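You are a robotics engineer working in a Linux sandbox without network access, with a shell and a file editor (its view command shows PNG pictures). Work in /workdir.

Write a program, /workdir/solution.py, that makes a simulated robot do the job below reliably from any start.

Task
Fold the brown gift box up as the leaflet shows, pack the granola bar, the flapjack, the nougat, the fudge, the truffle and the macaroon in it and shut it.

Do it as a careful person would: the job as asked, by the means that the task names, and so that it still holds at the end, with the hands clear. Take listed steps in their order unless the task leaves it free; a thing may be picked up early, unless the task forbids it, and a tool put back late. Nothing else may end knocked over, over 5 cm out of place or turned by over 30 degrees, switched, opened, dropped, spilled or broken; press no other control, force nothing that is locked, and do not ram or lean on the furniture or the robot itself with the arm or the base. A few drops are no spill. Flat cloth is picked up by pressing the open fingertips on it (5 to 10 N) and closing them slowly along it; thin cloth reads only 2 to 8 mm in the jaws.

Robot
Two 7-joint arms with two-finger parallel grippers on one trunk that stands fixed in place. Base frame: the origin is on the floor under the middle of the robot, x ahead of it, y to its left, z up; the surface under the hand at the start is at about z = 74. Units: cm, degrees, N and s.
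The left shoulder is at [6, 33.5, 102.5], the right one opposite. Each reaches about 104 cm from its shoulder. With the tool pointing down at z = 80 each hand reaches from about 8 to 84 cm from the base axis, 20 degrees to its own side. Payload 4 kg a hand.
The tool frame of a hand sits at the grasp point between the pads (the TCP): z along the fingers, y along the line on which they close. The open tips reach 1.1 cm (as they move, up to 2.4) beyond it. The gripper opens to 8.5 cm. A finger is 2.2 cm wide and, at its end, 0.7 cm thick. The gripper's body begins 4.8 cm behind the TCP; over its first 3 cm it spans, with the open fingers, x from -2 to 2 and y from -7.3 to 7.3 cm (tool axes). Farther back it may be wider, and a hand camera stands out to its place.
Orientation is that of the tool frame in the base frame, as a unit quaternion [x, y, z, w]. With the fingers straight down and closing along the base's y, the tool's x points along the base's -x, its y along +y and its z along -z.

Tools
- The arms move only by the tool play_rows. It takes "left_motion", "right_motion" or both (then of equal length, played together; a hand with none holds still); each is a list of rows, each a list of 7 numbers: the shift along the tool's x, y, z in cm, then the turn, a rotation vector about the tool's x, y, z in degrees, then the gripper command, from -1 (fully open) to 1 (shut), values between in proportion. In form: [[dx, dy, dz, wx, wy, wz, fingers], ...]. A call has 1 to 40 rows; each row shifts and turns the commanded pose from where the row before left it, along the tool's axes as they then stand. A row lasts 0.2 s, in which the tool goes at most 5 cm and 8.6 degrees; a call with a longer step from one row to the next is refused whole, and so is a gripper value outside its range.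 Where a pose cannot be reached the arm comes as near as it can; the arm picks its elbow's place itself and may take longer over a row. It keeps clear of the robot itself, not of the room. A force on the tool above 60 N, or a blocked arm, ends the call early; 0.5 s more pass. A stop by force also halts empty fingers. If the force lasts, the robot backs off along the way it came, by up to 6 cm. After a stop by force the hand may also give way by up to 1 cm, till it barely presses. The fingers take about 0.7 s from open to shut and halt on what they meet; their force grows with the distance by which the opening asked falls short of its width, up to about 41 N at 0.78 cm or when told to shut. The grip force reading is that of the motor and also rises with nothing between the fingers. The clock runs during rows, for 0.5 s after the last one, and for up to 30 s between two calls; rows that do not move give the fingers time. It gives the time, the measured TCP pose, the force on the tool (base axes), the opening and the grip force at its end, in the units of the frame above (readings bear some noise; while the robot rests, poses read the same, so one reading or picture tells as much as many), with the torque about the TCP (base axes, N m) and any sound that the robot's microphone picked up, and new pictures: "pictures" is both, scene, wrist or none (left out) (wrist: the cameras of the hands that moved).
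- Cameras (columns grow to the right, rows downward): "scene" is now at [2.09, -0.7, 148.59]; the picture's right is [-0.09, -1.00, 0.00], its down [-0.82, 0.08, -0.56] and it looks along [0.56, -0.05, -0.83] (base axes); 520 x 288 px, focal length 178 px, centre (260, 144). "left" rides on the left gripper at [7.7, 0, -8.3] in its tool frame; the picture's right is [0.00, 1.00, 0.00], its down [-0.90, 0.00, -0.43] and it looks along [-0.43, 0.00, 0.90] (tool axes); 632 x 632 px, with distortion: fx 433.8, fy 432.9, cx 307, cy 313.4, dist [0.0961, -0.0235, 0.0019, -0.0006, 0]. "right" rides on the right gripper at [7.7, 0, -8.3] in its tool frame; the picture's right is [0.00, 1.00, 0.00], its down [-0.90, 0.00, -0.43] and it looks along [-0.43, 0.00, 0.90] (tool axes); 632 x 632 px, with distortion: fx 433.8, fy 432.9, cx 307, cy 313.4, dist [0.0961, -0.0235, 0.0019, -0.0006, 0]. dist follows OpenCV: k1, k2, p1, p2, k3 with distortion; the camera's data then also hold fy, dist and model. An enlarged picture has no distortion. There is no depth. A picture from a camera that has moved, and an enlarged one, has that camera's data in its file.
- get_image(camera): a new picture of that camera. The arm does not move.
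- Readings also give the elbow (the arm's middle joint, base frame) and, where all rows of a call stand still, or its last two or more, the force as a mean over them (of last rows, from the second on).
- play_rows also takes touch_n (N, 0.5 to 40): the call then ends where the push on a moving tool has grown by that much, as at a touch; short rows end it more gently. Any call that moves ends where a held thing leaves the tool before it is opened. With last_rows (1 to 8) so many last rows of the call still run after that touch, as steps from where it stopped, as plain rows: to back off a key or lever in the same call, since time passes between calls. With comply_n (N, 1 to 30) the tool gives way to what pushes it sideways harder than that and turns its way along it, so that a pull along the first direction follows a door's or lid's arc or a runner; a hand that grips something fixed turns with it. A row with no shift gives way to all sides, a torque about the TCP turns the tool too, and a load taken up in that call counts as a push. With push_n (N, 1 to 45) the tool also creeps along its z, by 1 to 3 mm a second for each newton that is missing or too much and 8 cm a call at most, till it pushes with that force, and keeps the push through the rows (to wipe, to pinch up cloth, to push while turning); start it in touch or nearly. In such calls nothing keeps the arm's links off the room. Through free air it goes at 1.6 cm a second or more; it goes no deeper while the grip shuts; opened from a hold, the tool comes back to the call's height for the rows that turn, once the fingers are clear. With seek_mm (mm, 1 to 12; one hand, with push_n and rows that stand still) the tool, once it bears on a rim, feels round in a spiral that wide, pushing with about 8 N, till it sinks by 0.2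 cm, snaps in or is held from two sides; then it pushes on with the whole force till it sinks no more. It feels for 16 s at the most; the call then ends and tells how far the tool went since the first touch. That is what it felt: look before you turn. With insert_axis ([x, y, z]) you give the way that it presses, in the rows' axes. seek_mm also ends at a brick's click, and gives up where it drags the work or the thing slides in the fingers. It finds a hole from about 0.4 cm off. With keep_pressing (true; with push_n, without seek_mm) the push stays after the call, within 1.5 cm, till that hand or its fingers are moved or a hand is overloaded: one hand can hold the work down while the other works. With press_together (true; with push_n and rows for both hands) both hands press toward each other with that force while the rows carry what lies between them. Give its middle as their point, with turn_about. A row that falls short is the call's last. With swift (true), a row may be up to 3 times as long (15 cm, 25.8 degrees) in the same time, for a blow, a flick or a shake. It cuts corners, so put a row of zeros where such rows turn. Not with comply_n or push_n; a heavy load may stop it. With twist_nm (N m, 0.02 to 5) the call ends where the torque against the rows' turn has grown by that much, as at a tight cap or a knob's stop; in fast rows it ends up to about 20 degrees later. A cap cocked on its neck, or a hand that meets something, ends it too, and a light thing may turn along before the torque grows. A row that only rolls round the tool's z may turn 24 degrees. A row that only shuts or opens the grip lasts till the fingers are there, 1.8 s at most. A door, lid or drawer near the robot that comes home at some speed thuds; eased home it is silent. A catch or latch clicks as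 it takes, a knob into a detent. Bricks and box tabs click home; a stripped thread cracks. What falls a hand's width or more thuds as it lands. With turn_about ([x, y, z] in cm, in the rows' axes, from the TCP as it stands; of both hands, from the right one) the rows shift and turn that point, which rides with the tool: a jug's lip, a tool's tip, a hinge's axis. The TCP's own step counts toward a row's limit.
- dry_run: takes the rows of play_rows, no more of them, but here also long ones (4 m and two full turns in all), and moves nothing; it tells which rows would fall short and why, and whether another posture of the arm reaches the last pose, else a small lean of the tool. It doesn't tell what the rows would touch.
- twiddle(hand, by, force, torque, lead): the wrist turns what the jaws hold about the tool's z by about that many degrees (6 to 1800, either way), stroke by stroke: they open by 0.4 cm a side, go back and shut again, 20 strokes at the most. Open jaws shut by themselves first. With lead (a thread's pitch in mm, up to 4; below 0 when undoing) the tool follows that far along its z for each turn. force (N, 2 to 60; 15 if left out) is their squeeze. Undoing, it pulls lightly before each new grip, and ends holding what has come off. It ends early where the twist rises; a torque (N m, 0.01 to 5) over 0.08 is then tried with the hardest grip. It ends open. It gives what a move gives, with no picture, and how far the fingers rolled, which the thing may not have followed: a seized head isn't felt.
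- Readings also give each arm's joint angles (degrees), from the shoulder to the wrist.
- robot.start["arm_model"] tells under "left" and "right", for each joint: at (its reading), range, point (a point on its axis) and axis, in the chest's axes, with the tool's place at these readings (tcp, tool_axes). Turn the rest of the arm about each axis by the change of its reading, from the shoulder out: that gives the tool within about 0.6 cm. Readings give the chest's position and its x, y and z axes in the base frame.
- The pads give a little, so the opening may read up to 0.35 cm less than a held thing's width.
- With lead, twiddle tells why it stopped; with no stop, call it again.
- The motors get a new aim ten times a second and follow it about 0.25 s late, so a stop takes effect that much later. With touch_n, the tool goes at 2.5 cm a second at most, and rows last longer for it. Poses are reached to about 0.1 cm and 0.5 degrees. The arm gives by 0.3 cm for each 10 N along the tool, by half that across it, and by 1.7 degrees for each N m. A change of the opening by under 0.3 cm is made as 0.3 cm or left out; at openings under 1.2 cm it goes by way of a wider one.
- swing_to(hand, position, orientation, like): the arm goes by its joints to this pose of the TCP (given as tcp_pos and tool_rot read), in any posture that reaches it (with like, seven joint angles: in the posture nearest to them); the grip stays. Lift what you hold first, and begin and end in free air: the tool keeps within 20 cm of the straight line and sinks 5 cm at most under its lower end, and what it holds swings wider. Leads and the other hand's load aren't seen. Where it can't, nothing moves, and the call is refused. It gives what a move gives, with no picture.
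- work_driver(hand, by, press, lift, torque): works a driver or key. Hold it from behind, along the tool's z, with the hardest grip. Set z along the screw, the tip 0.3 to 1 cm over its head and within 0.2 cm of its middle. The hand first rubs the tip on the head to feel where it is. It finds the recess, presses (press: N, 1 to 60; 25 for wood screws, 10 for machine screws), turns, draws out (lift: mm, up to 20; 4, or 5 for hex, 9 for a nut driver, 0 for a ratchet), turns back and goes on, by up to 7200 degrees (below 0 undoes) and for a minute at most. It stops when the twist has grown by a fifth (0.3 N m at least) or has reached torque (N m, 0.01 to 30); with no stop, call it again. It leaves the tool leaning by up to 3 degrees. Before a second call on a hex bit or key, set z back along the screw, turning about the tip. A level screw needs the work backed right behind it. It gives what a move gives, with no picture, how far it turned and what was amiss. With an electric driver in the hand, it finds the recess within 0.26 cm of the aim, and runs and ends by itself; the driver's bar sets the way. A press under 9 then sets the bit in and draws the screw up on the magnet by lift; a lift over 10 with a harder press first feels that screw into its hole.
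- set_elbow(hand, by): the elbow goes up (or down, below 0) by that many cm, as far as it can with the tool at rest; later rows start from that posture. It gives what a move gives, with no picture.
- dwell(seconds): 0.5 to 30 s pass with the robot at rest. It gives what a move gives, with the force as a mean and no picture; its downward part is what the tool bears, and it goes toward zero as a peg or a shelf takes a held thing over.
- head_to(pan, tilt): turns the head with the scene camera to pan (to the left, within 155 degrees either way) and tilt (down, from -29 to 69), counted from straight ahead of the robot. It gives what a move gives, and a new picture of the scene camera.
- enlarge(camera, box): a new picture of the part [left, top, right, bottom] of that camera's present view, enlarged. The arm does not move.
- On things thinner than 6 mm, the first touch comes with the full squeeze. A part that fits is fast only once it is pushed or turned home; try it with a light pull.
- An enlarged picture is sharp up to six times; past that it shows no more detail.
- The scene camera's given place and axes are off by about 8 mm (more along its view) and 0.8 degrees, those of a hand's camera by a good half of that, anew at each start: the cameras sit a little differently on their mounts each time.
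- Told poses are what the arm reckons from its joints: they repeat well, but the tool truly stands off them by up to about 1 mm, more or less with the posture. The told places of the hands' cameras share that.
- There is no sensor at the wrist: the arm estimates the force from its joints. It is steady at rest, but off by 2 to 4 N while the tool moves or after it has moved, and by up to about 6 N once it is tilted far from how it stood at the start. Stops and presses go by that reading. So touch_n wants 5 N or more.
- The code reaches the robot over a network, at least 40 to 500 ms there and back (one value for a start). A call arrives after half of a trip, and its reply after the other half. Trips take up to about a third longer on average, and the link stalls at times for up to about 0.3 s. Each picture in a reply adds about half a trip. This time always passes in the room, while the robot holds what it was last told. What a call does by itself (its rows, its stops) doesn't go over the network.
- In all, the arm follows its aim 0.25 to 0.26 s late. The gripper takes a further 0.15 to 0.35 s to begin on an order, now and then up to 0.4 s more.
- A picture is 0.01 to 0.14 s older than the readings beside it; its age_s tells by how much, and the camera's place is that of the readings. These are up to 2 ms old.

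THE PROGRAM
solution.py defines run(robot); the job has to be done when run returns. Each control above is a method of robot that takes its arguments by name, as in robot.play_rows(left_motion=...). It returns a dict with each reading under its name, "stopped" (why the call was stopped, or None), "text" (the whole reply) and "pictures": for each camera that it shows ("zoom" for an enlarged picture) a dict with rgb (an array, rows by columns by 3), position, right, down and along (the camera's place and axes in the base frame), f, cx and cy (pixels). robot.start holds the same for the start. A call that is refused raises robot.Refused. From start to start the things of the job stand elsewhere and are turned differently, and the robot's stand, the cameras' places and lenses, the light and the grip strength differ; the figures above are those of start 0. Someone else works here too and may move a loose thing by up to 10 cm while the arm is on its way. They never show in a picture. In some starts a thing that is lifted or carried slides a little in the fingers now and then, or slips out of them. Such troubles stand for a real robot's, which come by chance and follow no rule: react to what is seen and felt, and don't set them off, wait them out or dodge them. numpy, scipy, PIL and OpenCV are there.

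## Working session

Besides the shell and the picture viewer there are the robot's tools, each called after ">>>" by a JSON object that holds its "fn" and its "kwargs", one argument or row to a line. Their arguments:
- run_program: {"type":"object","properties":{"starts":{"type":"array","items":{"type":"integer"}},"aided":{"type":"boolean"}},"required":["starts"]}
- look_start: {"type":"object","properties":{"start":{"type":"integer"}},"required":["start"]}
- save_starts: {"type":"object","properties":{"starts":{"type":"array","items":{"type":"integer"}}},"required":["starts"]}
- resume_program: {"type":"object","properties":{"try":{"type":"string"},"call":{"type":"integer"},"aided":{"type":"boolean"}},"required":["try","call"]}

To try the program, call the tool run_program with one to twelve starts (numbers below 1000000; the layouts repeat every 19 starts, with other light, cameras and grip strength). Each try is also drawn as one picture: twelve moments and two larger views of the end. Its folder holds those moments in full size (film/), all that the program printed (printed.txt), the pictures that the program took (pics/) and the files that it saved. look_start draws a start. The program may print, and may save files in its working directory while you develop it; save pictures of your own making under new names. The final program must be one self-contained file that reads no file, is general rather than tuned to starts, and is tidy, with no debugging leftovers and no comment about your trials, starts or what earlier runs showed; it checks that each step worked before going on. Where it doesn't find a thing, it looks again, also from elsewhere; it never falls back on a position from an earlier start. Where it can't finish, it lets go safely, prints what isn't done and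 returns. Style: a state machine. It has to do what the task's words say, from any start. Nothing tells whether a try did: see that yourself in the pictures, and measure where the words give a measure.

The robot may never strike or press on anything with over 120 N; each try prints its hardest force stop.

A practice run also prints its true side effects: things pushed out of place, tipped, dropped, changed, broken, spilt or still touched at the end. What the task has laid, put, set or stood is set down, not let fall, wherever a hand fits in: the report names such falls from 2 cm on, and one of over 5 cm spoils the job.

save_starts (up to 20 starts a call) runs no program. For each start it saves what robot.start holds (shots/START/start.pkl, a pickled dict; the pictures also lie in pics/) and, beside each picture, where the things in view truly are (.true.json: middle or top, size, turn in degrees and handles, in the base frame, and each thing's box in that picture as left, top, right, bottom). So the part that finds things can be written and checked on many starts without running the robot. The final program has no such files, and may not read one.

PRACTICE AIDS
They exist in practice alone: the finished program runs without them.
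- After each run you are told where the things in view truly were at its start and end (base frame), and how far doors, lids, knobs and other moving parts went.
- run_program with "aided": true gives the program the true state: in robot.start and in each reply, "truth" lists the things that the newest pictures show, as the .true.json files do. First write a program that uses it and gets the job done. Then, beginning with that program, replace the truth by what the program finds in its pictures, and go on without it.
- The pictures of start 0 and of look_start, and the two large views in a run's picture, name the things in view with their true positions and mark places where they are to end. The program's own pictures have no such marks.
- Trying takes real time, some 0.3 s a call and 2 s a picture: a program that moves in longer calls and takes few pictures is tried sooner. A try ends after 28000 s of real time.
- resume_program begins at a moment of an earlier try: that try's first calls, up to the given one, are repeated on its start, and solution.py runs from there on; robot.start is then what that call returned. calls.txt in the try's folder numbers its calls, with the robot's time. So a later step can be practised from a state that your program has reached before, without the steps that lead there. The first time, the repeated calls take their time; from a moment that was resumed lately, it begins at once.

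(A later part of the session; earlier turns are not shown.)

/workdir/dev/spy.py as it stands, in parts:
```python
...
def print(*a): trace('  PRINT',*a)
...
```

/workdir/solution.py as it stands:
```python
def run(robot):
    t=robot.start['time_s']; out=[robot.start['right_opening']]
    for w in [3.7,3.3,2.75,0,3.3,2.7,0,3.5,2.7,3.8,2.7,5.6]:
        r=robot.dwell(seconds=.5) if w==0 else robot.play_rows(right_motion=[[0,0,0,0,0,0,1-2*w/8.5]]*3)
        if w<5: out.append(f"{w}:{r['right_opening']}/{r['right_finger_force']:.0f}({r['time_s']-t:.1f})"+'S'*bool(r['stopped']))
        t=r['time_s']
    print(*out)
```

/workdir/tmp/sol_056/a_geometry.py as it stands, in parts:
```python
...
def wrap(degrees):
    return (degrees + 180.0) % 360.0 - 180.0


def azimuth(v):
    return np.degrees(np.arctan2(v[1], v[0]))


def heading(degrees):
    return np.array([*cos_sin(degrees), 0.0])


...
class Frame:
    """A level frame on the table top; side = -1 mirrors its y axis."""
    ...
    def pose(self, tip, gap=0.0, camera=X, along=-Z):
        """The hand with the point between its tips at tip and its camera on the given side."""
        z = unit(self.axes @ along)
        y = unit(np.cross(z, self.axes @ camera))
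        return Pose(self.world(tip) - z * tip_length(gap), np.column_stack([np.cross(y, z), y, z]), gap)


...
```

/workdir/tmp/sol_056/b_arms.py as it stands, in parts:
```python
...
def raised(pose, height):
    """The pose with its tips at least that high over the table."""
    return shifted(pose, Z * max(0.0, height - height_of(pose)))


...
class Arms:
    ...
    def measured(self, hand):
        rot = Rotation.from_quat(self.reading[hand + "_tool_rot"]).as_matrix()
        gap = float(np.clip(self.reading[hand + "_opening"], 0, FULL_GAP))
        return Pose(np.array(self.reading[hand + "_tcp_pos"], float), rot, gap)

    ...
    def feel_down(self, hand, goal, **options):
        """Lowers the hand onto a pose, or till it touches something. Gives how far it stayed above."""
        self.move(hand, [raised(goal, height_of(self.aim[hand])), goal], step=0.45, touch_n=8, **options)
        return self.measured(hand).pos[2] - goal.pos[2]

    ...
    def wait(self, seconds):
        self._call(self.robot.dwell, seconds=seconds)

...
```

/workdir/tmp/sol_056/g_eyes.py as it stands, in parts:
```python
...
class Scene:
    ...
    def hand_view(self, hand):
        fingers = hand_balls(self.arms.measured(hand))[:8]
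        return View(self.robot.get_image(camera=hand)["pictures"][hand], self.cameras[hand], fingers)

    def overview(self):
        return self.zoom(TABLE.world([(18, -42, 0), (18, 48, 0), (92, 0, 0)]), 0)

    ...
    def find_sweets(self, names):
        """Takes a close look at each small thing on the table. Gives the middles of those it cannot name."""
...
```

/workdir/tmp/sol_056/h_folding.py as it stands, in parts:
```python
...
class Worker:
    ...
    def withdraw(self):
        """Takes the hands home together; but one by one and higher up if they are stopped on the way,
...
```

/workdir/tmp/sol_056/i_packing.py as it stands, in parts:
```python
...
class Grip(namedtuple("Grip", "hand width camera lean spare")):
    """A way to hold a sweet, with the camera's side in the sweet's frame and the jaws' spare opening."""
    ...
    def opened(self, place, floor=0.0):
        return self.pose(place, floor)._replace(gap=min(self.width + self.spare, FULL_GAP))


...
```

>>> {"fn": "resume_program", "kwargs": {
  "try": "058_start113",
  "call": 335
}}

```text
start 113: the program ran to its end; ended at 644 s after 10 calls; force stops 0; side effects: gift fudge broken; picture: runs/063_start113/film.png
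truly, at the start (base frame, cm): brown gift box middle [46.6, -14.1, 74.1], turned -10.0 degrees; granola bar middle [68.0, 22.2, 74.8], turned 65.0 degrees; brown gift box inside top [46.6, -13.9, 74.3], turned -10.0 degrees; flapjack middle [70.9, 12.0, 74.9], turned 75.0 degrees; nougat middle [70.2, -4.1, 75.0], turned -85.0 degrees; fudge middle [66.7, -18.7, 75.0], turned -163.0 degrees; truffle middle [76.1, -25.3, 75.1], turned -136.0 degrees; macaroon middle [65.6, -10.9, 75.1], turned 126.0 degrees; brown gift box front wall middle [44.7, -24.5, 74.1], turned to -0.0 degrees (shut 90.0, open 0.0); brown gift box wall top middle [44.2, -27.2, 74.1], turned to -0.0 degrees (shut 90.0, open 0.0); brown gift box inner wall middle [43.8, -29.9, 74.1], turned to 0.0 degrees (shut 90.0, open 0.0); brown gift box lid flap middle [52.0, 15.6, 74.1], turned to 0.0 degrees (shut 90.0, open 0.0); brown gift box right front ear middle [55.6, -26.6, 74.1], turned to -0.0 degrees (shut 90.0, open 0.0); brown gift box lid middle [50.3, 6.2, 74.1], turned to 0.0 degrees (shut 90.0, open 0.0); brown gift box left front ear middle [33.8, -22.7, 74.1], turned to -0.0 degrees (shut 90.0, open 0.0); brown gift box right side middle [57.5, -16.1, 74.1], turned to 0.0 degrees (shut 90.0, open 0.0)
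truly, at the end (base frame, cm): brown gift box middle [44.7, -7.2, 74.1], turned -4.0 degrees; granola bar middle [41.3, -7.3, 75.1], turned 87.0 degrees; brown gift box inside top [44.7, -7.0, 74.3], turned -4.0 degrees; flapjack middle [48.0, -3.3, 75.2], turned -3.0 degrees; nougat middle [48.2, -7.6, 75.3], turned -93.0 degrees; fudge middle [66.7, -18.6, 75.0], turned -163.0 degrees; macaroon middle [65.6, -10.9, 75.1], turned 126.0 degrees; brown gift box right side middle [53.4, -7.8, 76.6], turned to 89.5 degrees (shut 90.0, open 0.0); brown gift box inner wall middle [44.2, -14.6, 76.7], turned to 98.3 degrees (shut 90.0, open 0.0); brown gift box wall top middle [44.2, -15.0, 79.0], turned to 80.7 degrees (shut 90.0, open 0.0); brown gift box lid flap middle [46.3, 16.3, 88.4], turned to 68.2 degrees (shut 90.0, open 0.0); brown gift box back wall middle [45.4, 2.9, 75.6], turned to 37.8 degrees (shut 90.0, open 0.0); brown gift box right lid wing middle [53.9, 9.4, 83.4], turned to 93.2 degrees (shut 90.0, open 0.0); gift box leaflet middle [87.8, 5.3, 87.3], turned -88.0 degrees; brown gift box left side middle [36.1, -6.6, 76.6], turned to 89.5 degrees (shut 90.0, open 0.0); brown gift box lid middle [45.9, 10.8, 81.8], turned to 0.1 degrees (shut 90.0, open 0.0)
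truly, parts that move: brown gift box front wall turns from 90 (shut) to 0 (open) degrees: -0 at the start, -0 to 89.5 on the way, 89.5 at the end; brown gift box wall top turns from 90 (shut) to 0 (open) degrees: -0 at the start, -0 to 80.7 on the way, 80.7 at the end; brown gift box inner wall turns from 90 (shut) to 0 (open) degrees: 0 at the start, 0 to 98.3 on the way, 98.3 at the end; brown gift box lid flap turns from 90 (shut) to 0 (open) degrees: 0 at the start, 0 to 68.2 on the way, 68.2 at the end; brown gift box right front ear turns from 90 (shut) to 0 (open) degrees: -0 at the start, -0 to -0 on the way, -0 at the end; brown gift box lid turns from 90 (shut) to 0 (open) degrees: 0 at the start, 0 to 0.1 on the way, 0.1 at the end; brown gift box left front ear turns from 90 (shut) to 0 (open) degrees: -0 at the start, -0 to -0 on the way, -0 at the end; brown gift box right side turns from 90 (shut) to 0 (open) degrees: 0 at the start, 0 to 89.5 on the way, 89.5 at the end
5.57 2.7:2.75/0(2.2)S 0:2.75/0(1.1) 2.7:2.75/0(1.8) 2.7:2.75/0(1.6) 2.7:2.75/0(1.7) 2.7:2.75/0(1.8)
```

```bash
cd /workdir && cp tmp/solution_058.py solution.py
```

```text
(no output)
```

```bash
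cd /workdir; dev/gr "[3.7,3.3,2.75,0,3.3,2.7,0,3.5,2.7,3.8,2.7,5.6]"
```

```text
(no output)
```

>>> {"fn": "resume_program", "kwargs": {
  "try": "058_start113",
  "call": 335
}}

```text
start 113: the program ran to its end; ended at 648 s after 12 calls; force stops 0; side effects: gift fudge broken; picture: runs/064_start113/film.png
truly, at the start (base frame, cm): brown gift box middle [46.6, -14.1, 74.1], turned -10.0 degrees; granola bar middle [68.0, 22.2, 74.8], turned 65.0 degrees; brown gift box inside top [46.6, -13.9, 74.3], turned -10.0 degrees; flapjack middle [70.9, 12.0, 74.9], turned 75.0 degrees; nougat middle [70.2, -4.1, 75.0], turned -85.0 degrees; fudge middle [66.7, -18.7, 75.0], turned -163.0 degrees; truffle middle [76.1, -25.3, 75.1], turned -136.0 degrees; macaroon middle [65.6, -10.9, 75.1], turned 126.0 degrees; brown gift box front wall middle [44.7, -24.5, 74.1], turned to -0.0 degrees (shut 90.0, open 0.0); brown gift box wall top middle [44.2, -27.2, 74.1], turned to -0.0 degrees (shut 90.0, open 0.0); brown gift box inner wall middle [43.8, -29.9, 74.1], turned to 0.0 degrees (shut 90.0, open 0.0); brown gift box lid flap middle [52.0, 15.6, 74.1], turned to 0.0 degrees (shut 90.0, open 0.0); brown gift box right front ear middle [55.6, -26.6, 74.1], turned to -0.0 degrees (shut 90.0, open 0.0); brown gift box lid middle [50.3, 6.2, 74.1], turned to 0.0 degrees (shut 90.0, open 0.0); brown gift box left front ear middle [33.8, -22.7, 74.1], turned to -0.0 degrees (shut 90.0, open 0.0); brown gift box right side middle [57.5, -16.1, 74.1], turned to 0.0 degrees (shut 90.0, open 0.0)
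truly, at the end (base frame, cm): brown gift box middle [44.7, -7.2, 74.1], turned -4.0 degrees; granola bar middle [41.3, -7.3, 75.1], turned 87.0 degrees; brown gift box inside top [44.7, -7.0, 74.3], turned -4.0 degrees; flapjack middle [48.0, -3.3, 75.2], turned -3.0 degrees; nougat middle [48.2, -7.6, 75.3], turned -93.0 degrees; fudge middle [66.7, -18.6, 75.0], turned -163.0 degrees; macaroon middle [65.6, -10.9, 75.1], turned 126.0 degrees; brown gift box right side middle [53.4, -7.8, 76.6], turned to 89.5 degrees (shut 90.0, open 0.0); brown gift box inner wall middle [44.2, -14.6, 76.7], turned to 98.3 degrees (shut 90.0, open 0.0); brown gift box wall top middle [44.2, -15.0, 79.0], turned to 80.7 degrees (shut 90.0, open 0.0); brown gift box lid flap middle [46.3, 16.3, 88.4], turned to 68.2 degrees (shut 90.0, open 0.0); brown gift box back wall middle [45.4, 2.9, 75.6], turned to 37.8 degrees (shut 90.0, open 0.0); brown gift box right lid wing middle [53.9, 9.4, 83.4], turned to 93.2 degrees (shut 90.0, open 0.0); gift box leaflet middle [87.8, 5.3, 87.3], turned -88.0 degrees; brown gift box left side middle [36.1, -6.6, 76.6], turned to 89.5 degrees (shut 90.0, open 0.0); brown gift box lid middle [45.9, 10.8, 81.8], turned to 0.1 degrees (shut 90.0, open 0.0)
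truly, parts that move: brown gift box front wall turns from 90 (shut) to 0 (open) degrees: -0 at the start, -0 to 89.5 on the way, 89.5 at the end; brown gift box wall top turns from 90 (shut) to 0 (open) degrees: -0 at the start, -0 to 80.7 on the way, 80.7 at the end; brown gift box inner wall turns from 90 (shut) to 0 (open) degrees: 0 at the start, 0 to 98.3 on the way, 98.3 at the end; brown gift box lid flap turns from 90 (shut) to 0 (open) degrees: 0 at the start, 0 to 68.2 on the way, 68.2 at the end; brown gift box right front ear turns from 90 (shut) to 0 (open) degrees: -0 at the start, -0 to -0 on the way, -0 at the end; brown gift box lid turns from 90 (shut) to 0 (open) degrees: 0 at the start, 0 to 0.1 on the way, 0.1 at the end; brown gift box left front ear turns from 90 (shut) to 0 (open) degrees: -0 at the start, -0 to -0 on the way, -0 at the end; brown gift box right side turns from 90 (shut) to 0 (open) degrees: 0 at the start, 0 to 89.5 on the way, 89.5 at the end
5.57 3.7:3.68/0(1.8) 3.3:3.28/0(1.2) 2.75:2.93/8(2.3) 0:2.93/8(1.2) 3.3:3.28/0(1.6) 2.7:2.87/10(2.1) 0:2.87/9(1.1) 3.5:3.51/0(1.6) 2.7:2.87/10(1.6) 3.8:3.8/0(1.6) 2.7:2.73/1(2.5)S
```

```bash
cd /workdir && cp tmp/solution_058.py solution.py
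```

```text
(no output)
```

View /workdir/runs/062_start113/film.png

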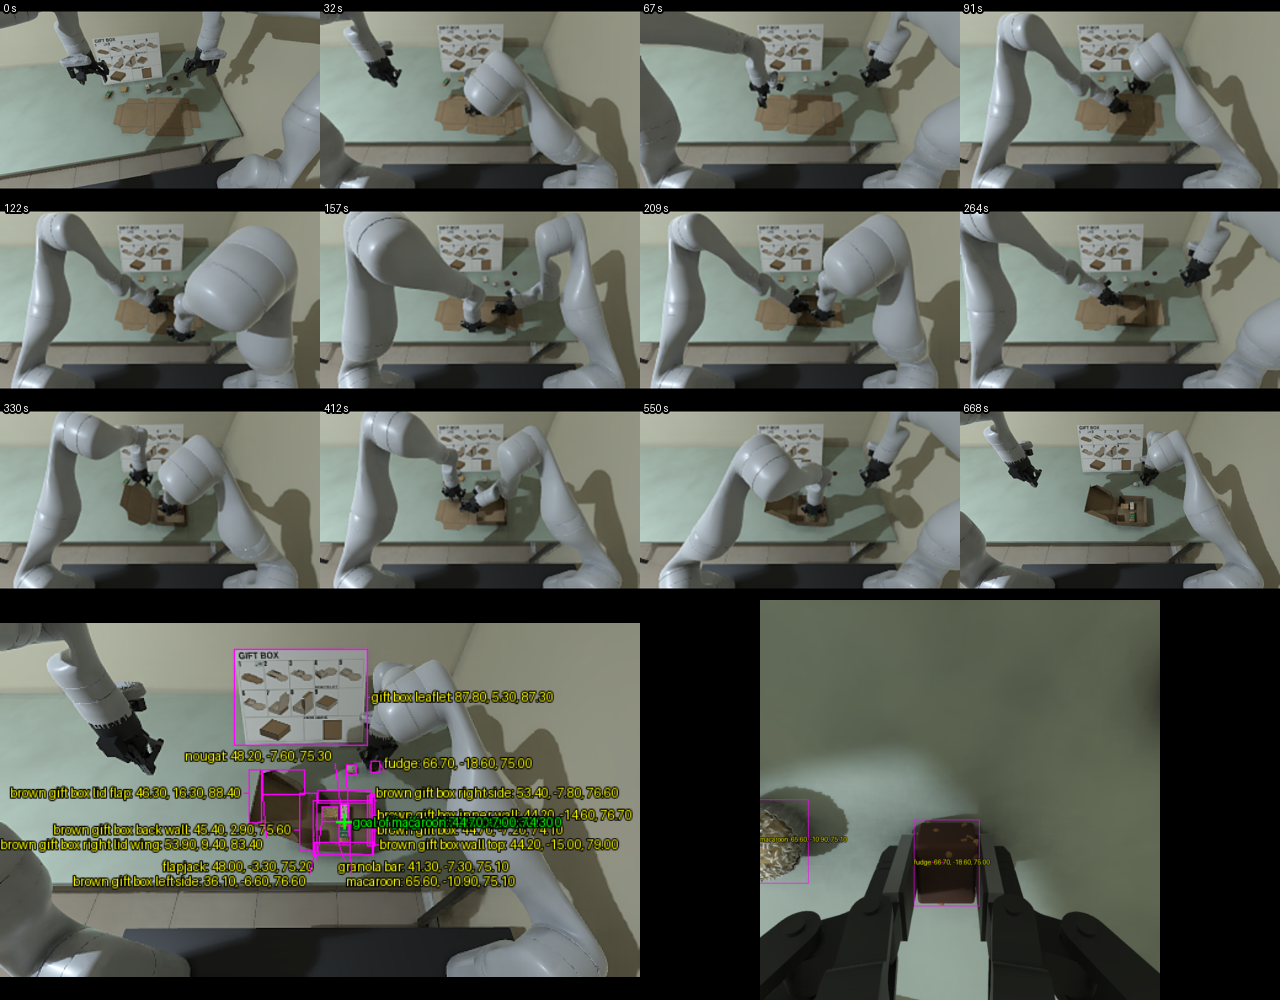

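```bash
cd /workdir; dev/gr "[3.25,2.75,5.6]*20+[3.25,2.7,5.6]*20"
```

```text
(no output)
```

>>> {"fn": "resume_program", "kwargs": {
  "try": "058_start113",
  "call": 335
}}

```text
start 113: the program ran to its end; ended at 827 s after 120 calls; force stops 0; side effects: gift fudge broken; picture: runs/065_start113/film.png
truly, at the start (base frame, cm): brown gift box middle [46.6, -14.1, 74.1], turned -10.0 degrees; granola bar middle [68.0, 22.2, 74.8], turned 65.0 degrees; brown gift box inside top [46.6, -13.9, 74.3], turned -10.0 degrees; flapjack middle [70.9, 12.0, 74.9], turned 75.0 degrees; nougat middle [70.2, -4.1, 75.0], turned -85.0 degrees; fudge middle [66.7, -18.7, 75.0], turned -163.0 degrees; truffle middle [76.1, -25.3, 75.1], turned -136.0 degrees; macaroon middle [65.6, -10.9, 75.1], turned 126.0 degrees; brown gift box front wall middle [44.7, -24.5, 74.1], turned to -0.0 degrees (shut 90.0, open 0.0); brown gift box wall top middle [44.2, -27.2, 74.1], turned to -0.0 degrees (shut 90.0, open 0.0); brown gift box inner wall middle [43.8, -29.9, 74.1], turned to 0.0 degrees (shut 90.0, open 0.0); brown gift box lid flap middle [52.0, 15.6, 74.1], turned to 0.0 degrees (shut 90.0, open 0.0); brown gift box right front ear middle [55.6, -26.6, 74.1], turned to -0.0 degrees (shut 90.0, open 0.0); brown gift box lid middle [50.3, 6.2, 74.1], turned to 0.0 degrees (shut 90.0, open 0.0); brown gift box left front ear middle [33.8, -22.7, 74.1], turned to -0.0 degrees (shut 90.0, open 0.0); brown gift box right side middle [57.5, -16.1, 74.1], turned to 0.0 degrees (shut 90.0, open 0.0)
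truly, at the end (base frame, cm): brown gift box middle [44.7, -7.2, 74.1], turned -4.0 degrees; granola bar middle [41.3, -7.3, 75.1], turned 87.0 degrees; brown gift box inside top [44.7, -7.0, 74.3], turned -4.0 degrees; flapjack middle [48.0, -3.3, 75.2], turned -3.0 degrees; nougat middle [48.2, -7.6, 75.3], turned -93.0 degrees; fudge middle [66.7, -18.6, 75.0], turned -164.0 degrees; macaroon middle [65.6, -10.9, 75.1], turned 126.0 degrees; brown gift box right side middle [53.4, -7.8, 76.6], turned to 89.5 degrees (shut 90.0, open 0.0); brown gift box inner wall middle [44.2, -14.6, 76.7], turned to 98.3 degrees (shut 90.0, open 0.0); brown gift box wall top middle [44.2, -15.0, 79.0], turned to 80.7 degrees (shut 90.0, open 0.0); brown gift box lid flap middle [46.3, 16.3, 88.4], turned to 68.2 degrees (shut 90.0, open 0.0); brown gift box back wall middle [45.4, 2.9, 75.6], turned to 37.8 degrees (shut 90.0, open 0.0); brown gift box right lid wing middle [53.9, 9.4, 83.4], turned to 93.2 degrees (shut 90.0, open 0.0); gift box leaflet middle [87.8, 5.3, 87.3], turned -88.0 degrees; brown gift box left side middle [36.1, -6.6, 76.6], turned to 89.5 degrees (shut 90.0, open 0.0); brown gift box lid middle [45.9, 10.8, 81.8], turned to 0.1 degrees (shut 90.0, open 0.0)
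truly, parts that move: brown gift box front wall turns from 90 (shut) to 0 (open) degrees: -0 at the start, -0 to 89.5 on the way, 89.5 at the end; brown gift box wall top turns from 90 (shut) to 0 (open) degrees: -0 at the start, -0 to 80.7 on the way, 80.7 at the end; brown gift box inner wall turns from 90 (shut) to 0 (open) degrees: 0 at the start, 0 to 98.3 on the way, 98.3 at the end; brown gift box lid flap turns from 90 (shut) to 0 (open) degrees: 0 at the start, 0 to 68.2 on the way, 68.2 at the end; brown gift box right front ear turns from 90 (shut) to 0 (open) degrees: -0 at the start, -0 to -0 on the way, -0 at the end; brown gift box lid turns from 90 (shut) to 0 (open) degrees: 0 at the start, 0 to 0.1 on the way, 0.1 at the end; brown gift box left front ear turns from 90 (shut) to 0 (open) degrees: -0 at the start, -0 to -0 on the way, -0 at the end; brown gift box right side turns from 90 (shut) to 0 (open) degrees: 0 at the start, 0 to 89.5 on the way, 89.5 at the end
5.57 3.25:3.28/0(1.8) 2.75:3.04/0(2.2)S 3.25:3.25/0(1.6) 2.75:2.73/0(1.4) 3.25:3.25/0(1.6) 2.75:2.73/0(1.5) 3.25:3.25/0(1.6) 2.75:2.73/0(1.6) 3.25:3.25/0(1.6) 2.75:2.73/0(1.4) 3.25:3.25/0(1.8) 2.75:2.73/0(1.4) 3.25:3.25/0(1.8) 2.75:2.73/0(1.6) 3.25:3.25/0(1.8) 2.75:2.73/0(1.4) 3.25:3.25/0(1.9) 2.75:2.73/0(1.6) 3.25:3.25/0(1.8) 2.75:2.73/0(1.4) 3.25:3.25/0(1.6) 2.75:2.73/0(1.6) 3.25:3.25/0(1.8) 2.75:2.73/0(1.4) 3.25:3.25/0(1.6) 2.75:2.73/0(1.6) 3.25:3.25/0(1.6) 2.75:2.73/0(1.8) 3.25:3.25/0(1.6) 2.75:2.73/0(1.7) 3.25:3.25/0(1.6) 2.75:2.73/0(1.6) 3.25:3.19/0(1.8) 2.75:2.73/0(1.6) 3.25:3.19/0(1.7) 2.75:2.73/0(1.5) 3.25:3.19/0(1.8) 2.75:2.73/0(1.6) 3.25:3.19/0(1.6) 2.75:2.73/0(1.5) 3.25:3.19/0(1.6) 2.7:2.73/0(1.6) 3.25:3.19/0(1.6) 2.7:2.73/0(1.4) 3.25:3.19/0(1.8) 2.7:2.73/0(1.6) 3.25:3.19/0(1.6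) 2.7:2.73/0(1.6) 3.25:3.19/0(1.6) 2.7:2.73/0(1.4) 3.25:3.19/0(1.8) 2.7:2.73/0(1.6) 3.25:3.19/0(1.6) 2.7:2.73/0(1.4) 3.25:3.19/0(1.6) 2.7:2.73/0(1.5) 3.25:3.19/0(1.8) 2.7:2.73/0(1.6) 3.25:3.19/0(1.6) 2.7:2.73/0(1.7) 3.25:3.19/0(1.8) 2.7:2.73/0(1.6) 3.25:3.19/0(1.8) 2.7:2.73/0(1.4) 3.25:3.31/0(1.7) 2.7:2.73/0(1.4) 3.25:3.31/0(1.6) 2.7:2.73/0(1.4) 3.25:3.31/0(1.8) 2.7:2.67/0(1.7) 3.25:3.28/0(2.1) 2.7:2.67/0(1.6) 3.25:3.28/0(1.8) 2.7:2.67/0(1.6) 3.25:3.28/0(1.6) 2.7:2.67/0(1.6) 3.25:3.28/0(1.6) 2.7:2.67/0(1.7) 3.25:3.28/0(1.6) 2.7:2.67/0(1.4)
```

```bash
cd /workdir && sed -i 's/if w<5:/if w<3.1:/' dev/gr; dev/gr "[3.25,2.8,5.6]*30"
```

```text
(no output)
```

>>> {"fn": "resume_program", "kwargs": {
  "try": "058_start113",
  "call": 335
}}

```text
start 113: the program ran to its end; ended at 776 s after 90 calls; force stops 0; side effects: gift fudge broken; picture: runs/066_start113/film.png
truly, at the start (base frame, cm): brown gift box middle [46.6, -14.1, 74.1], turned -10.0 degrees; granola bar middle [68.0, 22.2, 74.8], turned 65.0 degrees; brown gift box inside top [46.6, -13.9, 74.3], turned -10.0 degrees; flapjack middle [70.9, 12.0, 74.9], turned 75.0 degrees; nougat middle [70.2, -4.1, 75.0], turned -85.0 degrees; fudge middle [66.7, -18.7, 75.0], turned -163.0 degrees; truffle middle [76.1, -25.3, 75.1], turned -136.0 degrees; macaroon middle [65.6, -10.9, 75.1], turned 126.0 degrees; brown gift box front wall middle [44.7, -24.5, 74.1], turned to -0.0 degrees (shut 90.0, open 0.0); brown gift box wall top middle [44.2, -27.2, 74.1], turned to -0.0 degrees (shut 90.0, open 0.0); brown gift box inner wall middle [43.8, -29.9, 74.1], turned to 0.0 degrees (shut 90.0, open 0.0); brown gift box lid flap middle [52.0, 15.6, 74.1], turned to 0.0 degrees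 (shut 90.0, open 0.0); brown gift box right front ear middle [55.6, -26.6, 74.1], turned to -0.0 degrees (shut 90.0, open 0.0); brown gift box lid middle [50.3, 6.2, 74.1], turned to 0.0 degrees (shut 90.0, open 0.0); brown gift box left front ear middle [33.8, -22.7, 74.1], turned to -0.0 degrees (shut 90.0, open 0.0); brown gift box right side middle [57.5, -16.1, 74.1], turned to 0.0 degrees (shut 90.0, open 0.0)
truly, at the end (base frame, cm): brown gift box middle [44.7, -7.2, 74.1], turned -4.0 degrees; granola bar middle [41.3, -7.3, 75.1], turned 87.0 degrees; brown gift box inside top [44.7, -7.0, 74.3], turned -4.0 degrees; flapjack middle [48.0, -3.3, 75.2], turned -3.0 degrees; nougat middle [48.2, -7.6, 75.3], turned -93.0 degrees; fudge middle [66.7, -18.7, 75.0], turned -164.0 degrees; macaroon middle [65.6, -10.9, 75.1], turned 126.0 degrees; brown gift box right side middle [53.4, -7.8, 76.6], turned to 89.5 degrees (shut 90.0, open 0.0); brown gift box inner wall middle [44.2, -14.6, 76.7], turned to 98.3 degrees (shut 90.0, open 0.0); brown gift box wall top middle [44.2, -15.0, 79.0], turned to 80.7 degrees (shut 90.0, open 0.0); brown gift box lid flap middle [46.3, 16.3, 88.4], turned to 68.2 degrees (shut 90.0, open 0.0); brown gift box back wall middle [45.4, 2.9, 75.6], turned to 37.8 degrees (shut 90.0, open 0.0); brown gift box right lid wing middle [53.9, 9.4, 83.4], turned to 93.2 degrees (shut 90.0, open 0.0); gift box leaflet middle [87.8, 5.3, 87.3], turned -88.0 degrees; brown gift box left side middle [36.1, -6.6, 76.6], turned to 89.5 degrees (shut 90.0, open 0.0); brown gift box lid middle [45.9, 10.8, 81.8], turned to 0.1 degrees (shut 90.0, open 0.0)
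truly, parts that move: brown gift box front wall turns from 90 (shut) to 0 (open) degrees: -0 at the start, -0 to 89.5 on the way, 89.5 at the end; brown gift box wall top turns from 90 (shut) to 0 (open) degrees: -0 at the start, -0 to 80.7 on the way, 80.7 at the end; brown gift box inner wall turns from 90 (shut) to 0 (open) degrees: 0 at the start, 0 to 98.3 on the way, 98.3 at the end; brown gift box lid flap turns from 90 (shut) to 0 (open) degrees: 0 at the start, 0 to 68.2 on the way, 68.2 at the end; brown gift box right front ear turns from 90 (shut) to 0 (open) degrees: -0 at the start, -0 to -0 on the way, -0 at the end; brown gift box lid turns from 90 (shut) to 0 (open) degrees: 0 at the start, 0 to 0.1 on the way, 0.1 at the end; brown gift box left front ear turns from 90 (shut) to 0 (open) degrees: -0 at the start, -0 to -0 on the way, -0 at the end; brown gift box right side turns from 90 (shut) to 0 (open) degrees: 0 at the start, 0 to 89.5 on the way, 89.5 at the end
5.57 2.8:3.57/1(2.3)S 2.8:2.84/1(1.4) 2.8:2.84/0(1.4) 2.8:2.84/0(1.6) 2.8:2.84/0(1.4) 2.8:2.84/0(1.4) 2.8:2.84/0(1.6) 2.8:2.84/0(1.4) 2.8:2.84/0(1.6) 2.8:2.84/0(1.4) 2.8:2.84/0(1.4) 2.8:2.81/2(1.6) 2.8:2.84/1(1.6) 2.8:2.84/1(1.8) 2.8:2.84/0(1.6) 2.8:2.84/0(1.5) 2.8:2.84/0(1.6) 2.8:2.84/0(1.6) 2.8:2.84/0(1.6) 2.8:2.84/0(1.4) 2.8:2.84/0(1.6) 2.8:2.81/1(1.5) 2.8:2.84/1(1.6) 2.8:2.84/1(1.6) 2.8:2.84/0(1.4) 2.8:2.84/0(1.6) 2.8:2.84/0(1.4) 2.8:2.84/0(1.4) 2.8:2.84/0(1.6) 2.8:2.84/0(1.4)
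```

```bash
cd /workdir && cp tmp/solution_058.py solution.py
```

```text
(no output)
```

```bash
cd /workdir; cat > dev/x7.py <<'E'

def prepare():
    def steps(self,states):
        arms,sc=self.arms,self.scene; R=SPY._r
        sc.overview(); T=dict(SPY.fresh); f=open('grips.txt','w')
        for name,way in (('granola bar',-1),('nougat',-1),('macaroon',-1),('flapjack',1),('fudge',1),('truffle',1)):
            w=SWEETS[name].size[0]-.1*SWEETS[name].cupped
            for again in range(3):
                sc.find_sweets(list(SWEETS)); T.update(SPY.fresh); k=T[name]; hand=HANDS[int(k['centre'][1]<0)]
                place=Frame(*k['centre'][:2],k['yaw'])
                g=min((Grip(hand,w,heading(t),0,2.4) for t in ((90,270) if name in('granola bar','nougat','flapjack') else (0,90,180,270))),key=lambda g:abs(wrap(azimuth(g.pose(place).rot[:,0])-azimuth(place.origin-SHOULDER[hand]))))
                self.packer.go(hand,raised(g.opened(place),3.4)); arms.wait(1); sc.hand_view(hand)
                if name in SPY.fresh and np.linalg.norm(np.subtract(SPY.fresh[name]['centre'],k['centre']))<.3: break
                self.packer.withdraw()
            arms.feel_down(hand,g.opened(place))
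            def grip(v): return R.play_rows(**{hand+'_motion':[[0,0,0,0,0,0,1-2*v/8.5]]*3})
            out=[]; base=[]
            for sq in (np.arange(.42,0,-.01) if way<0 else np.arange(0,.45,.01)):
                t=grip(w+2.4)['time_s']; r=grip(w-sq); t=r['time_s']-t
                o,F=r[hand+'_opening'],r[hand+'_finger_force']
                out.append((round(float(sq),2),round(float(o-(w-sq)),2),F,round(t,1),bool(r['stopped'])))
                if r['stopped'] or F>19: break
            _print(json.dumps([name,hand,way,out]),file=f,flush=True)
            arms.reading=grip(w+2.4); arms.aim[hand]=arms.measured(hand); self.packer.withdraw()
    Job.step_through=steps
E
cat > dev/gs.py <<'E'
import sys,glob,json,numpy as np
for f in sorted(glob.glob(f'runs/{sys.argv[1]}*/grips.txt')):
    print(f)
    for l in open(f):
        n,h,way,o=json.loads(l); m=np.median([x[3] for x in o])
        print(n[:3],h[0],f'{o[0][0]}..{o[-1][0]}',*[f"{x[1]*100:.0f}/{x[2]:.0f}"+('T' if x[3]>m+.65 else '')+'S'*x[4] for x in o])
E
dev/mk dev/x7.py
```

```text
(no output)
```

>>> {"fn": "run_program", "kwargs": {
  "starts": [113,100,49,104],
  "aided": true
}}

```text
start 113: the program ran to its end; ended at 463 s after 279 calls; force stops 0; side effects: gift bar broken; gift nougat broken; gift fudge broken; gift macaroon broken; picture: runs/067_start113/film.png
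truly, at the start (base frame, cm): brown gift box middle [46.6, -14.1, 74.1], turned -10.0 degrees; granola bar middle [68.0, 22.2, 74.8], turned 65.0 degrees; brown gift box inside top [46.6, -13.9, 74.3], turned -10.0 degrees; flapjack middle [70.9, 12.0, 74.9], turned 75.0 degrees; nougat middle [70.2, -4.1, 75.0], turned -85.0 degrees; fudge middle [66.7, -18.7, 75.0], turned -163.0 degrees; truffle middle [76.1, -25.3, 75.1], turned -136.0 degrees; macaroon middle [65.6, -10.9, 75.1], turned 126.0 degrees; brown gift box front wall middle [44.7, -24.5, 74.1], turned to -0.0 degrees (shut 90.0, open 0.0); brown gift box wall top middle [44.2, -27.2, 74.1], turned to -0.0 degrees (shut 90.0, open 0.0); brown gift box inner wall middle [43.8, -29.9, 74.1], turned to 0.0 degrees (shut 90.0, open 0.0); brown gift box lid flap middle [52.0, 15.6, 74.1], turned to 0.0 degrees (shut 90.0, open 0.0); brown gift box right front ear middle [55.6, -26.6, 74.1], turned to -0.0 degrees (shut 90.0, open 0.0); brown gift box lid middle [50.3, 6.2, 74.1], turned to 0.0 degrees (shut 90.0, open 0.0); brown gift box left front ear middle [33.8, -22.7, 74.1], turned to -0.0 degrees (shut 90.0, open 0.0); brown gift box right side middle [57.5, -16.1, 74.1], turned to 0.0 degrees (shut 90.0, open 0.0)
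truly, at the end (base frame, cm): brown gift box middle [46.6, -14.1, 74.1], turned -10.0 degrees; granola bar middle [68.0, 22.2, 74.8], turned 65.0 degrees; brown gift box inside top [46.6, -13.9, 74.3], turned -10.0 degrees; flapjack middle [70.9, 11.9, 74.9], turned 75.0 degrees; nougat middle [70.2, -4.1, 75.0], turned -85.0 degrees; fudge middle [66.8, -18.6, 75.0], turned -163.0 degrees; truffle middle [76.1, -25.3, 75.1], turned -136.0 degrees; macaroon middle [65.6, -10.8, 75.1], turned 126.0 degrees; brown gift box inner wall middle [43.8, -29.9, 74.1], turned to 0.0 degrees (shut 90.0, open 0.0); brown gift box wall top middle [44.2, -27.2, 74.1], turned to -0.0 degrees (shut 90.0, open 0.0); brown gift box front wall middle [44.7, -24.5, 74.1], turned to -0.0 degrees (shut 90.0, open 0.0); brown gift box right front ear middle [55.6, -26.6, 74.1], turned to -0.0 degrees (shut 90.0, open 0.0); brown gift box left front ear middle [33.8, -22.7, 74.1], turned to -0.0 degrees (shut 90.0, open 0.0); brown gift box right side middle [57.5, -16.1, 74.1], turned to 0.0 degrees (shut 90.0, open 0.0); brown gift box left side middle [35.7, -12.1, 74.1], turned to 0.0 degrees (shut 90.0, open 0.0); brown gift box lid flap middle [52.0, 15.6, 74.1], turned to 0.0 degrees (shut 90.0, open 0.0)
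truly, parts that move: brown gift box front wall turns from 90 (shut) to 0 (open) degrees: -0 at the start, -0 to -0 on the way, -0 at the end; brown gift box wall top turns from 90 (shut) to 0 (open) degrees: -0 at the start, -0 to -0 on the way, -0 at the end; brown gift box inner wall turns from 90 (shut) to 0 (open) degrees: 0 at the start, 0 to 0 on the way, 0 at the end; brown gift box lid flap turns from 90 (shut) to 0 (open) degrees: 0 at the start, 0 to 0 on the way, 0 at the end; brown gift box right front ear turns from 90 (shut) to 0 (open) degrees: -0 at the start, -0 to -0 on the way, -0 at the end; brown gift box lid turns from 90 (shut) to 0 (open) degrees: 0 at the start, 0 to 0 on the way, 0 at the end; brown gift box left front ear turns from 90 (shut) to 0 (open) degrees: -0 at the start, -0 to -0 on the way, -0 at the end; brown gift box right side turns from 90 (shut) to 0 (open) degrees: 0 at the start, 0 to 0 on the way, 0 at the end

start 100: the program ran to its end; ended at 778 s after 381 calls; force stops 0; side effects: gift truffle broken; picture: runs/067_start100/film.png
truly, at the start (base frame, cm): brown gift box middle [39.6, -11.4, 74.1], turned -20.0 degrees; granola bar middle [63.2, 28.0, 74.8], turned -150.0 degrees; brown gift box inside top [39.7, -11.3, 74.3], turned -20.0 degrees; flapjack middle [60.2, 13.6, 74.9], turned 131.0 degrees; nougat middle [68.1, 19.3, 75.0], turned -165.0 degrees; fudge middle [67.0, 2.4, 75.0], turned 140.0 degrees; truffle middle [54.7, -22.8, 75.1], turned 6.0 degrees; macaroon middle [60.7, -11.3, 75.1], turned 177.0 degrees; brown gift box right side middle [50.0, -15.2, 74.1], turned to 0.0 degrees (shut 90.0, open 0.0); brown gift box right front ear middle [46.4, -25.3, 74.1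], turned to -0.0 degrees (shut 90.0, open 0.0); brown gift box front wall middle [36.1, -21.4, 74.1], turned to -0.0 degrees (shut 90.0, open 0.0); brown gift box wall top middle [35.2, -24.0, 74.1], turned to -0.0 degrees (shut 90.0, open 0.0); brown gift box right back ear middle [53.5, -5.2, 74.1], turned to 0.0 degrees (shut 90.0, open 0.0); brown gift box inner wall middle [34.3, -26.5, 74.1], turned to 0.0 degrees (shut 90.0, open 0.0); brown gift box back wall middle [43.2, -1.5, 74.1], turned to -0.0 degrees (shut 90.0, open 0.0); brown gift box lid flap middle [49.7, 17.0, 74.1], turned to 0.0 degrees (shut 90.0, open 0.0)
truly, at the end (base frame, cm): brown gift box middle [39.6, -11.4, 74.1], turned -20.0 degrees; granola bar middle [63.2, 28.1, 74.8], turned -150.0 degrees; brown gift box inside top [39.7, -11.3, 74.3], turned -20.0 degrees; flapjack middle [60.2, 13.6, 74.9], turned 131.0 degrees; nougat middle [68.1, 19.3, 75.0], turned -165.0 degrees; fudge middle [67.1, 2.3, 75.0], turned 140.0 degrees; truffle middle [54.7, -22.8, 75.1], turned 6.0 degrees; macaroon middle [60.7, -11.4, 75.1], turned 177.0 degrees; brown gift box right front ear middle [46.4, -25.3, 74.1], turned to -0.0 degrees (shut 90.0, open 0.0); brown gift box inner wall middle [34.3, -26.5, 74.1], turned to 0.0 degrees (shut 90.0, open 0.0); brown gift box wall top middle [35.2, -24.0, 74.1], turned to -0.0 degrees (shut 90.0, open 0.0); brown gift box front wall middle [36.1, -21.4, 74.1], turned to -0.0 degrees (shut 90.0, open 0.0); brown gift box right side middle [50.0, -15.2, 74.1], turned to 0.0 degrees (shut 90.0, open 0.0); brown gift box lid flap middle [49.7, 17.0, 74.1], turned to 0.0 degrees (shut 90.0, open 0.0); brown gift box left front ear middle [25.6, -17.9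, 74.1], turned to -0.0 degrees (shut 90.0, open 0.0); brown gift box right back ear middle [53.5, -5.2, 74.1], turned to 0.0 degrees (shut 90.0, open 0.0)
truly, parts that move: brown gift box right side turns from 90 (shut) to 0 (open) degrees: 0 at the start, 0 to 0 on the way, 0 at the end; brown gift box right front ear turns from 90 (shut) to 0 (open) degrees: -0 at the start, -0 to -0 on the way, -0 at the end; brown gift box front wall turns from 90 (shut) to 0 (open) degrees: -0 at the start, -0 to -0 on the way, -0 at the end; brown gift box wall top turns from 90 (shut) to 0 (open) degrees: -0 at the start, -0 to -0 on the way, -0 at the end; brown gift box right back ear turns from 90 (shut) to 0 (open) degrees: 0 at the start, 0 to 0 on the way, 0 at the end; brown gift box inner wall turns from 90 (shut) to 0 (open) degrees: 0 at the start, 0 to 0 on the way, 0 at the end; brown gift box back wall turns from 90 (shut) to 0 (open) degrees: -0 at the start, -0 to -0 on the way, -0 at the end; brown gift box lid flap turns from 90 (shut) to 0 (open) degrees: 0 at the start, 0 to 0 on the way, 0 at the end

start 49: the program ran to its end; ended at 531 s after 301 calls; force stops 0; side effects: none; picture: runs/067_start49/film.png
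truly, at the start (base frame, cm): brown gift box middle [37.5, -9.6, 74.1], turned -11.0 degrees; granola bar middle [65.8, 16.6, 74.8], turned 91.0 degrees; brown gift box inside top [37.5, -9.4, 74.3], turned -11.0 degrees; flapjack middle [64.1, 7.6, 74.9], turned -141.0 degrees; nougat middle [57.6, -5.0, 75.0], turned 98.0 degrees; fudge middle [66.5, -4.3, 75.0], turned -31.0 degrees; truffle middle [64.8, -19.8, 75.1], turned -29.0 degrees; macaroon middle [57.5, -15.5, 75.1], turned -169.0 degrees; brown gift box right lid wing middle [51.2, 9.1, 74.1], turned to 0.0 degrees (shut 90.0, open 0.0); brown gift box lid middle [41.3, 10.7, 74.1], turned to 0.0 degrees (shut 90.0, open 0.0); brown gift box lid flap middle [43.0, 20.1, 74.1], turned to 0.0 degrees (shut 90.0, open 0.0); brown gift box right back ear middle [50.3, -1.3, 74.1], turned to 0.0 degrees (shut 90.0, open 0.0); brown gift box right front ear middle [46.3, -22.2, 74.1], turned to -0.0 degrees (shut 90.0, open 0.0); brown gift box back wall middle [39.4, 0.8, 74.1], turned to -0.0 degrees (shut 90.0, open 0.0); brown gift box left lid wing middle [31.5, 12.8, 74.1], turned to 0.0 degrees (shut 90.0, open 0.0); brown gift box inner wall middle [34.5, -25.3, 74.1], turned to 0.0 degrees (shut 90.0, open 0.0)
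truly, at the end (base frame, cm): brown gift box middle [37.5, -9.6, 74.1], turned -11.0 degrees; granola bar middle [65.8, 16.6, 74.8], turned 91.0 degrees; brown gift box inside top [37.5, -9.4, 74.3], turned -11.0 degrees; flapjack middle [64.1, 7.6, 74.9], turned -141.0 degrees; nougat middle [57.7, -5.0, 75.0], turned 98.0 degrees; fudge middle [66.4, -4.2, 75.0], turned -31.0 degrees; truffle middle [64.8, -19.8, 75.1], turned -29.0 degrees; macaroon middle [57.5, -15.5, 75.1], turned -169.0 degrees; brown gift box right front ear middle [46.3, -22.2, 74.1], turned to -0.0 degrees (shut 90.0, open 0.0); brown gift box inner wall middle [34.5, -25.3, 74.1], turned to 0.0 degrees (shut 90.0, open 0.0); brown gift box wall top middle [35.0, -22.7, 74.1], turned to -0.0 degrees (shut 90.0, open 0.0); brown gift box front wall middle [35.5, -20.0, 74.1], turned to -0.0 degrees (shut 90.0, open 0.0); brown gift box lid flap middle [43.0, 20.1, 74.1], turned to 0.0 degrees (shut 90.0, open 0.0); brown gift box right side middle [48.3, -11.6, 74.1], turned to 0.0 degrees (shut 90.0, open 0.0); brown gift box left front ear middle [24.6, -18.1, 74.1], turned to -0.0 degrees (shut 90.0, open 0.0); brown gift box lid middle [41.3, 10.7, 74.1], turned to 0.0 degrees (shut 90.0, open 0.0)
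truly, parts that move: brown gift box right lid wing turns from 90 (shut) to 0 (open) degrees: 0 at the start, 0 to 0 on the way, 0 at the end; brown gift box lid turns from 90 (shut) to 0 (open) degrees: 0 at the start, 0 to 0 on the way, 0 at the end; brown gift box lid flap turns from 90 (shut) to 0 (open) degrees: 0 at the start, 0 to 0 on the way, 0 at the end; brown gift box right back ear turns from 90 (shut) to 0 (open) degrees: 0 at the start, 0 to 0 on the way, 0 at the end; brown gift box right front ear turns from 90 (shut) to 0 (open) degrees: -0 at the start, -0 to -0 on the way, -0 at the end; brown gift box back wall turns from 90 (shut) to 0 (open) degrees: -0 at the start, -0 to -0 on the way, -0 at the end; brown gift box left lid wing turns from 90 (shut) to 0 (open) degrees: 0 at the start, 0 to 0 on the way, 0 at the end; brown gift box inner wall turns from 90 (shut) to 0 (open) degrees: 0 at the start, 0 to 0 on the way, 0 at the end

start 104: the program ran to its end; ended at 724 s after 404 calls; force stops 0; side effects: gift truffle broken; picture: runs/067_start104/film.png
truly, at the start (base frame, cm): brown gift box middle [39.9, -2.8, 74.1], turned 2.0 degrees; granola bar middle [65.5, 21.9, 74.8], turned 134.0 degrees; brown gift box inside top [39.9, -2.6, 74.3], turned 2.0 degrees; flapjack middle [58.9, 7.9, 74.9], turned 7.0 degrees; nougat middle [57.1, -19.9, 75.0], turned 150.0 degrees; fudge middle [67.4, -6.0, 75.0], turned 7.0 degrees; truffle middle [64.5, -23.3, 75.1], turned 149.0 degrees; macaroon middle [60.0, -6.2, 75.1], turned 59.0 degrees; brown gift box right lid wing middle [49.3, 18.4, 74.1], turned to 0.0 degrees (shut 90.0, open 0.0); brown gift box right back ear middle [50.6, 8.0, 74.1], turned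 to 0.0 degrees (shut 90.0, open 0.0); brown gift box lid middle [39.3, 17.8, 74.1], turned to 0.0 degrees (shut 90.0, open 0.0); brown gift box inner wall middle [40.3, -18.8, 74.1], turned to 0.0 degrees (shut 90.0, open 0.0); brown gift box lid flap middle [39.0, 27.4, 74.1], turned to 0.0 degrees (shut 90.0, open 0.0); brown gift box wall top middle [40.3, -16.1, 74.1], turned to -0.0 degrees (shut 90.0, open 0.0); brown gift box right front ear middle [51.2, -13.2, 74.1], turned to -0.0 degrees (shut 90.0, open 0.0); brown gift box front wall middle [40.2, -13.4, 74.1], turned to -0.0 degrees (shut 90.0, open 0.0)
truly, at the end (base frame, cm): brown gift box middle [39.9, -2.8, 74.1], turned 2.0 degrees; granola bar middle [63.2, 29.3, 74.8], turned 136.0 degrees; brown gift box inside top [39.9, -2.6, 74.3], turned 2.0 degrees; flapjack middle [58.9, 7.9, 74.9], turned 7.0 degrees; nougat middle [57.1, -19.8, 75.0], turned 150.0 degrees; fudge middle [67.4, -5.9, 75.0], turned 7.0 degrees; truffle middle [64.6, -23.2, 75.1], turned 149.0 degrees; macaroon middle [60.0, -6.2, 75.1], turned 59.0 degrees; brown gift box lid flap middle [39.0, 27.4, 74.1], turned to 0.0 degrees (shut 90.0, open 0.0); brown gift box inner wall middle [40.3, -18.8, 74.1], turned to 0.0 degrees (shut 90.0, open 0.0); brown gift box wall top middle [40.3, -16.1, 74.1], turned to -0.0 degrees (shut 90.0, open 0.0); brown gift box front wall middle [40.2, -13.4, 74.1], turned to -0.0 degrees (shut 90.0, open 0.0); brown gift box right front ear middle [51.2, -13.2, 74.1], turned to -0.0 degrees (shut 90.0, open 0.0); brown gift box right lid wing middle [49.3, 18.4, 74.1], turned to 0.0 degrees (shut 90.0, open 0.0); brown gift box lid middle [39.3, 17.8, 74.1], turned to 0.0 degrees (shut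 90.0, open 0.0); brown gift box left front ear middle [29.1, -13.8, 74.1], turned to -0.0 degrees (shut 90.0, open 0.0)
truly, parts that move: brown gift box right lid wing turns from 90 (shut) to 0 (open) degrees: 0 at the start, 0 to 0 on the way, 0 at the end; brown gift box right back ear turns from 90 (shut) to 0 (open) degrees: 0 at the start, 0 to 0 on the way, 0 at the end; brown gift box lid turns from 90 (shut) to 0 (open) degrees: 0 at the start, 0 to 0 on the way, 0 at the end; brown gift box inner wall turns from 90 (shut) to 0 (open) degrees: 0 at the start, 0 to 0 on the way, 0 at the end; brown gift box lid flap turns from 90 (shut) to 0 (open) degrees: 0 at the start, 0 to 0 on the way, 0 at the end; brown gift box wall top turns from 90 (shut) to 0 (open) degrees: -0 at the start, -0 to -0 on the way, -0 at the end; brown gift box right front ear turns from 90 (shut) to 0 (open) degrees: -0 at the start, -0 to -0 on the way, -0 at the end; brown gift box front wall turns from 90 (shut) to 0 (open) degrees: -0 at the start, -0 to -0 on the way, -0 at the end
```

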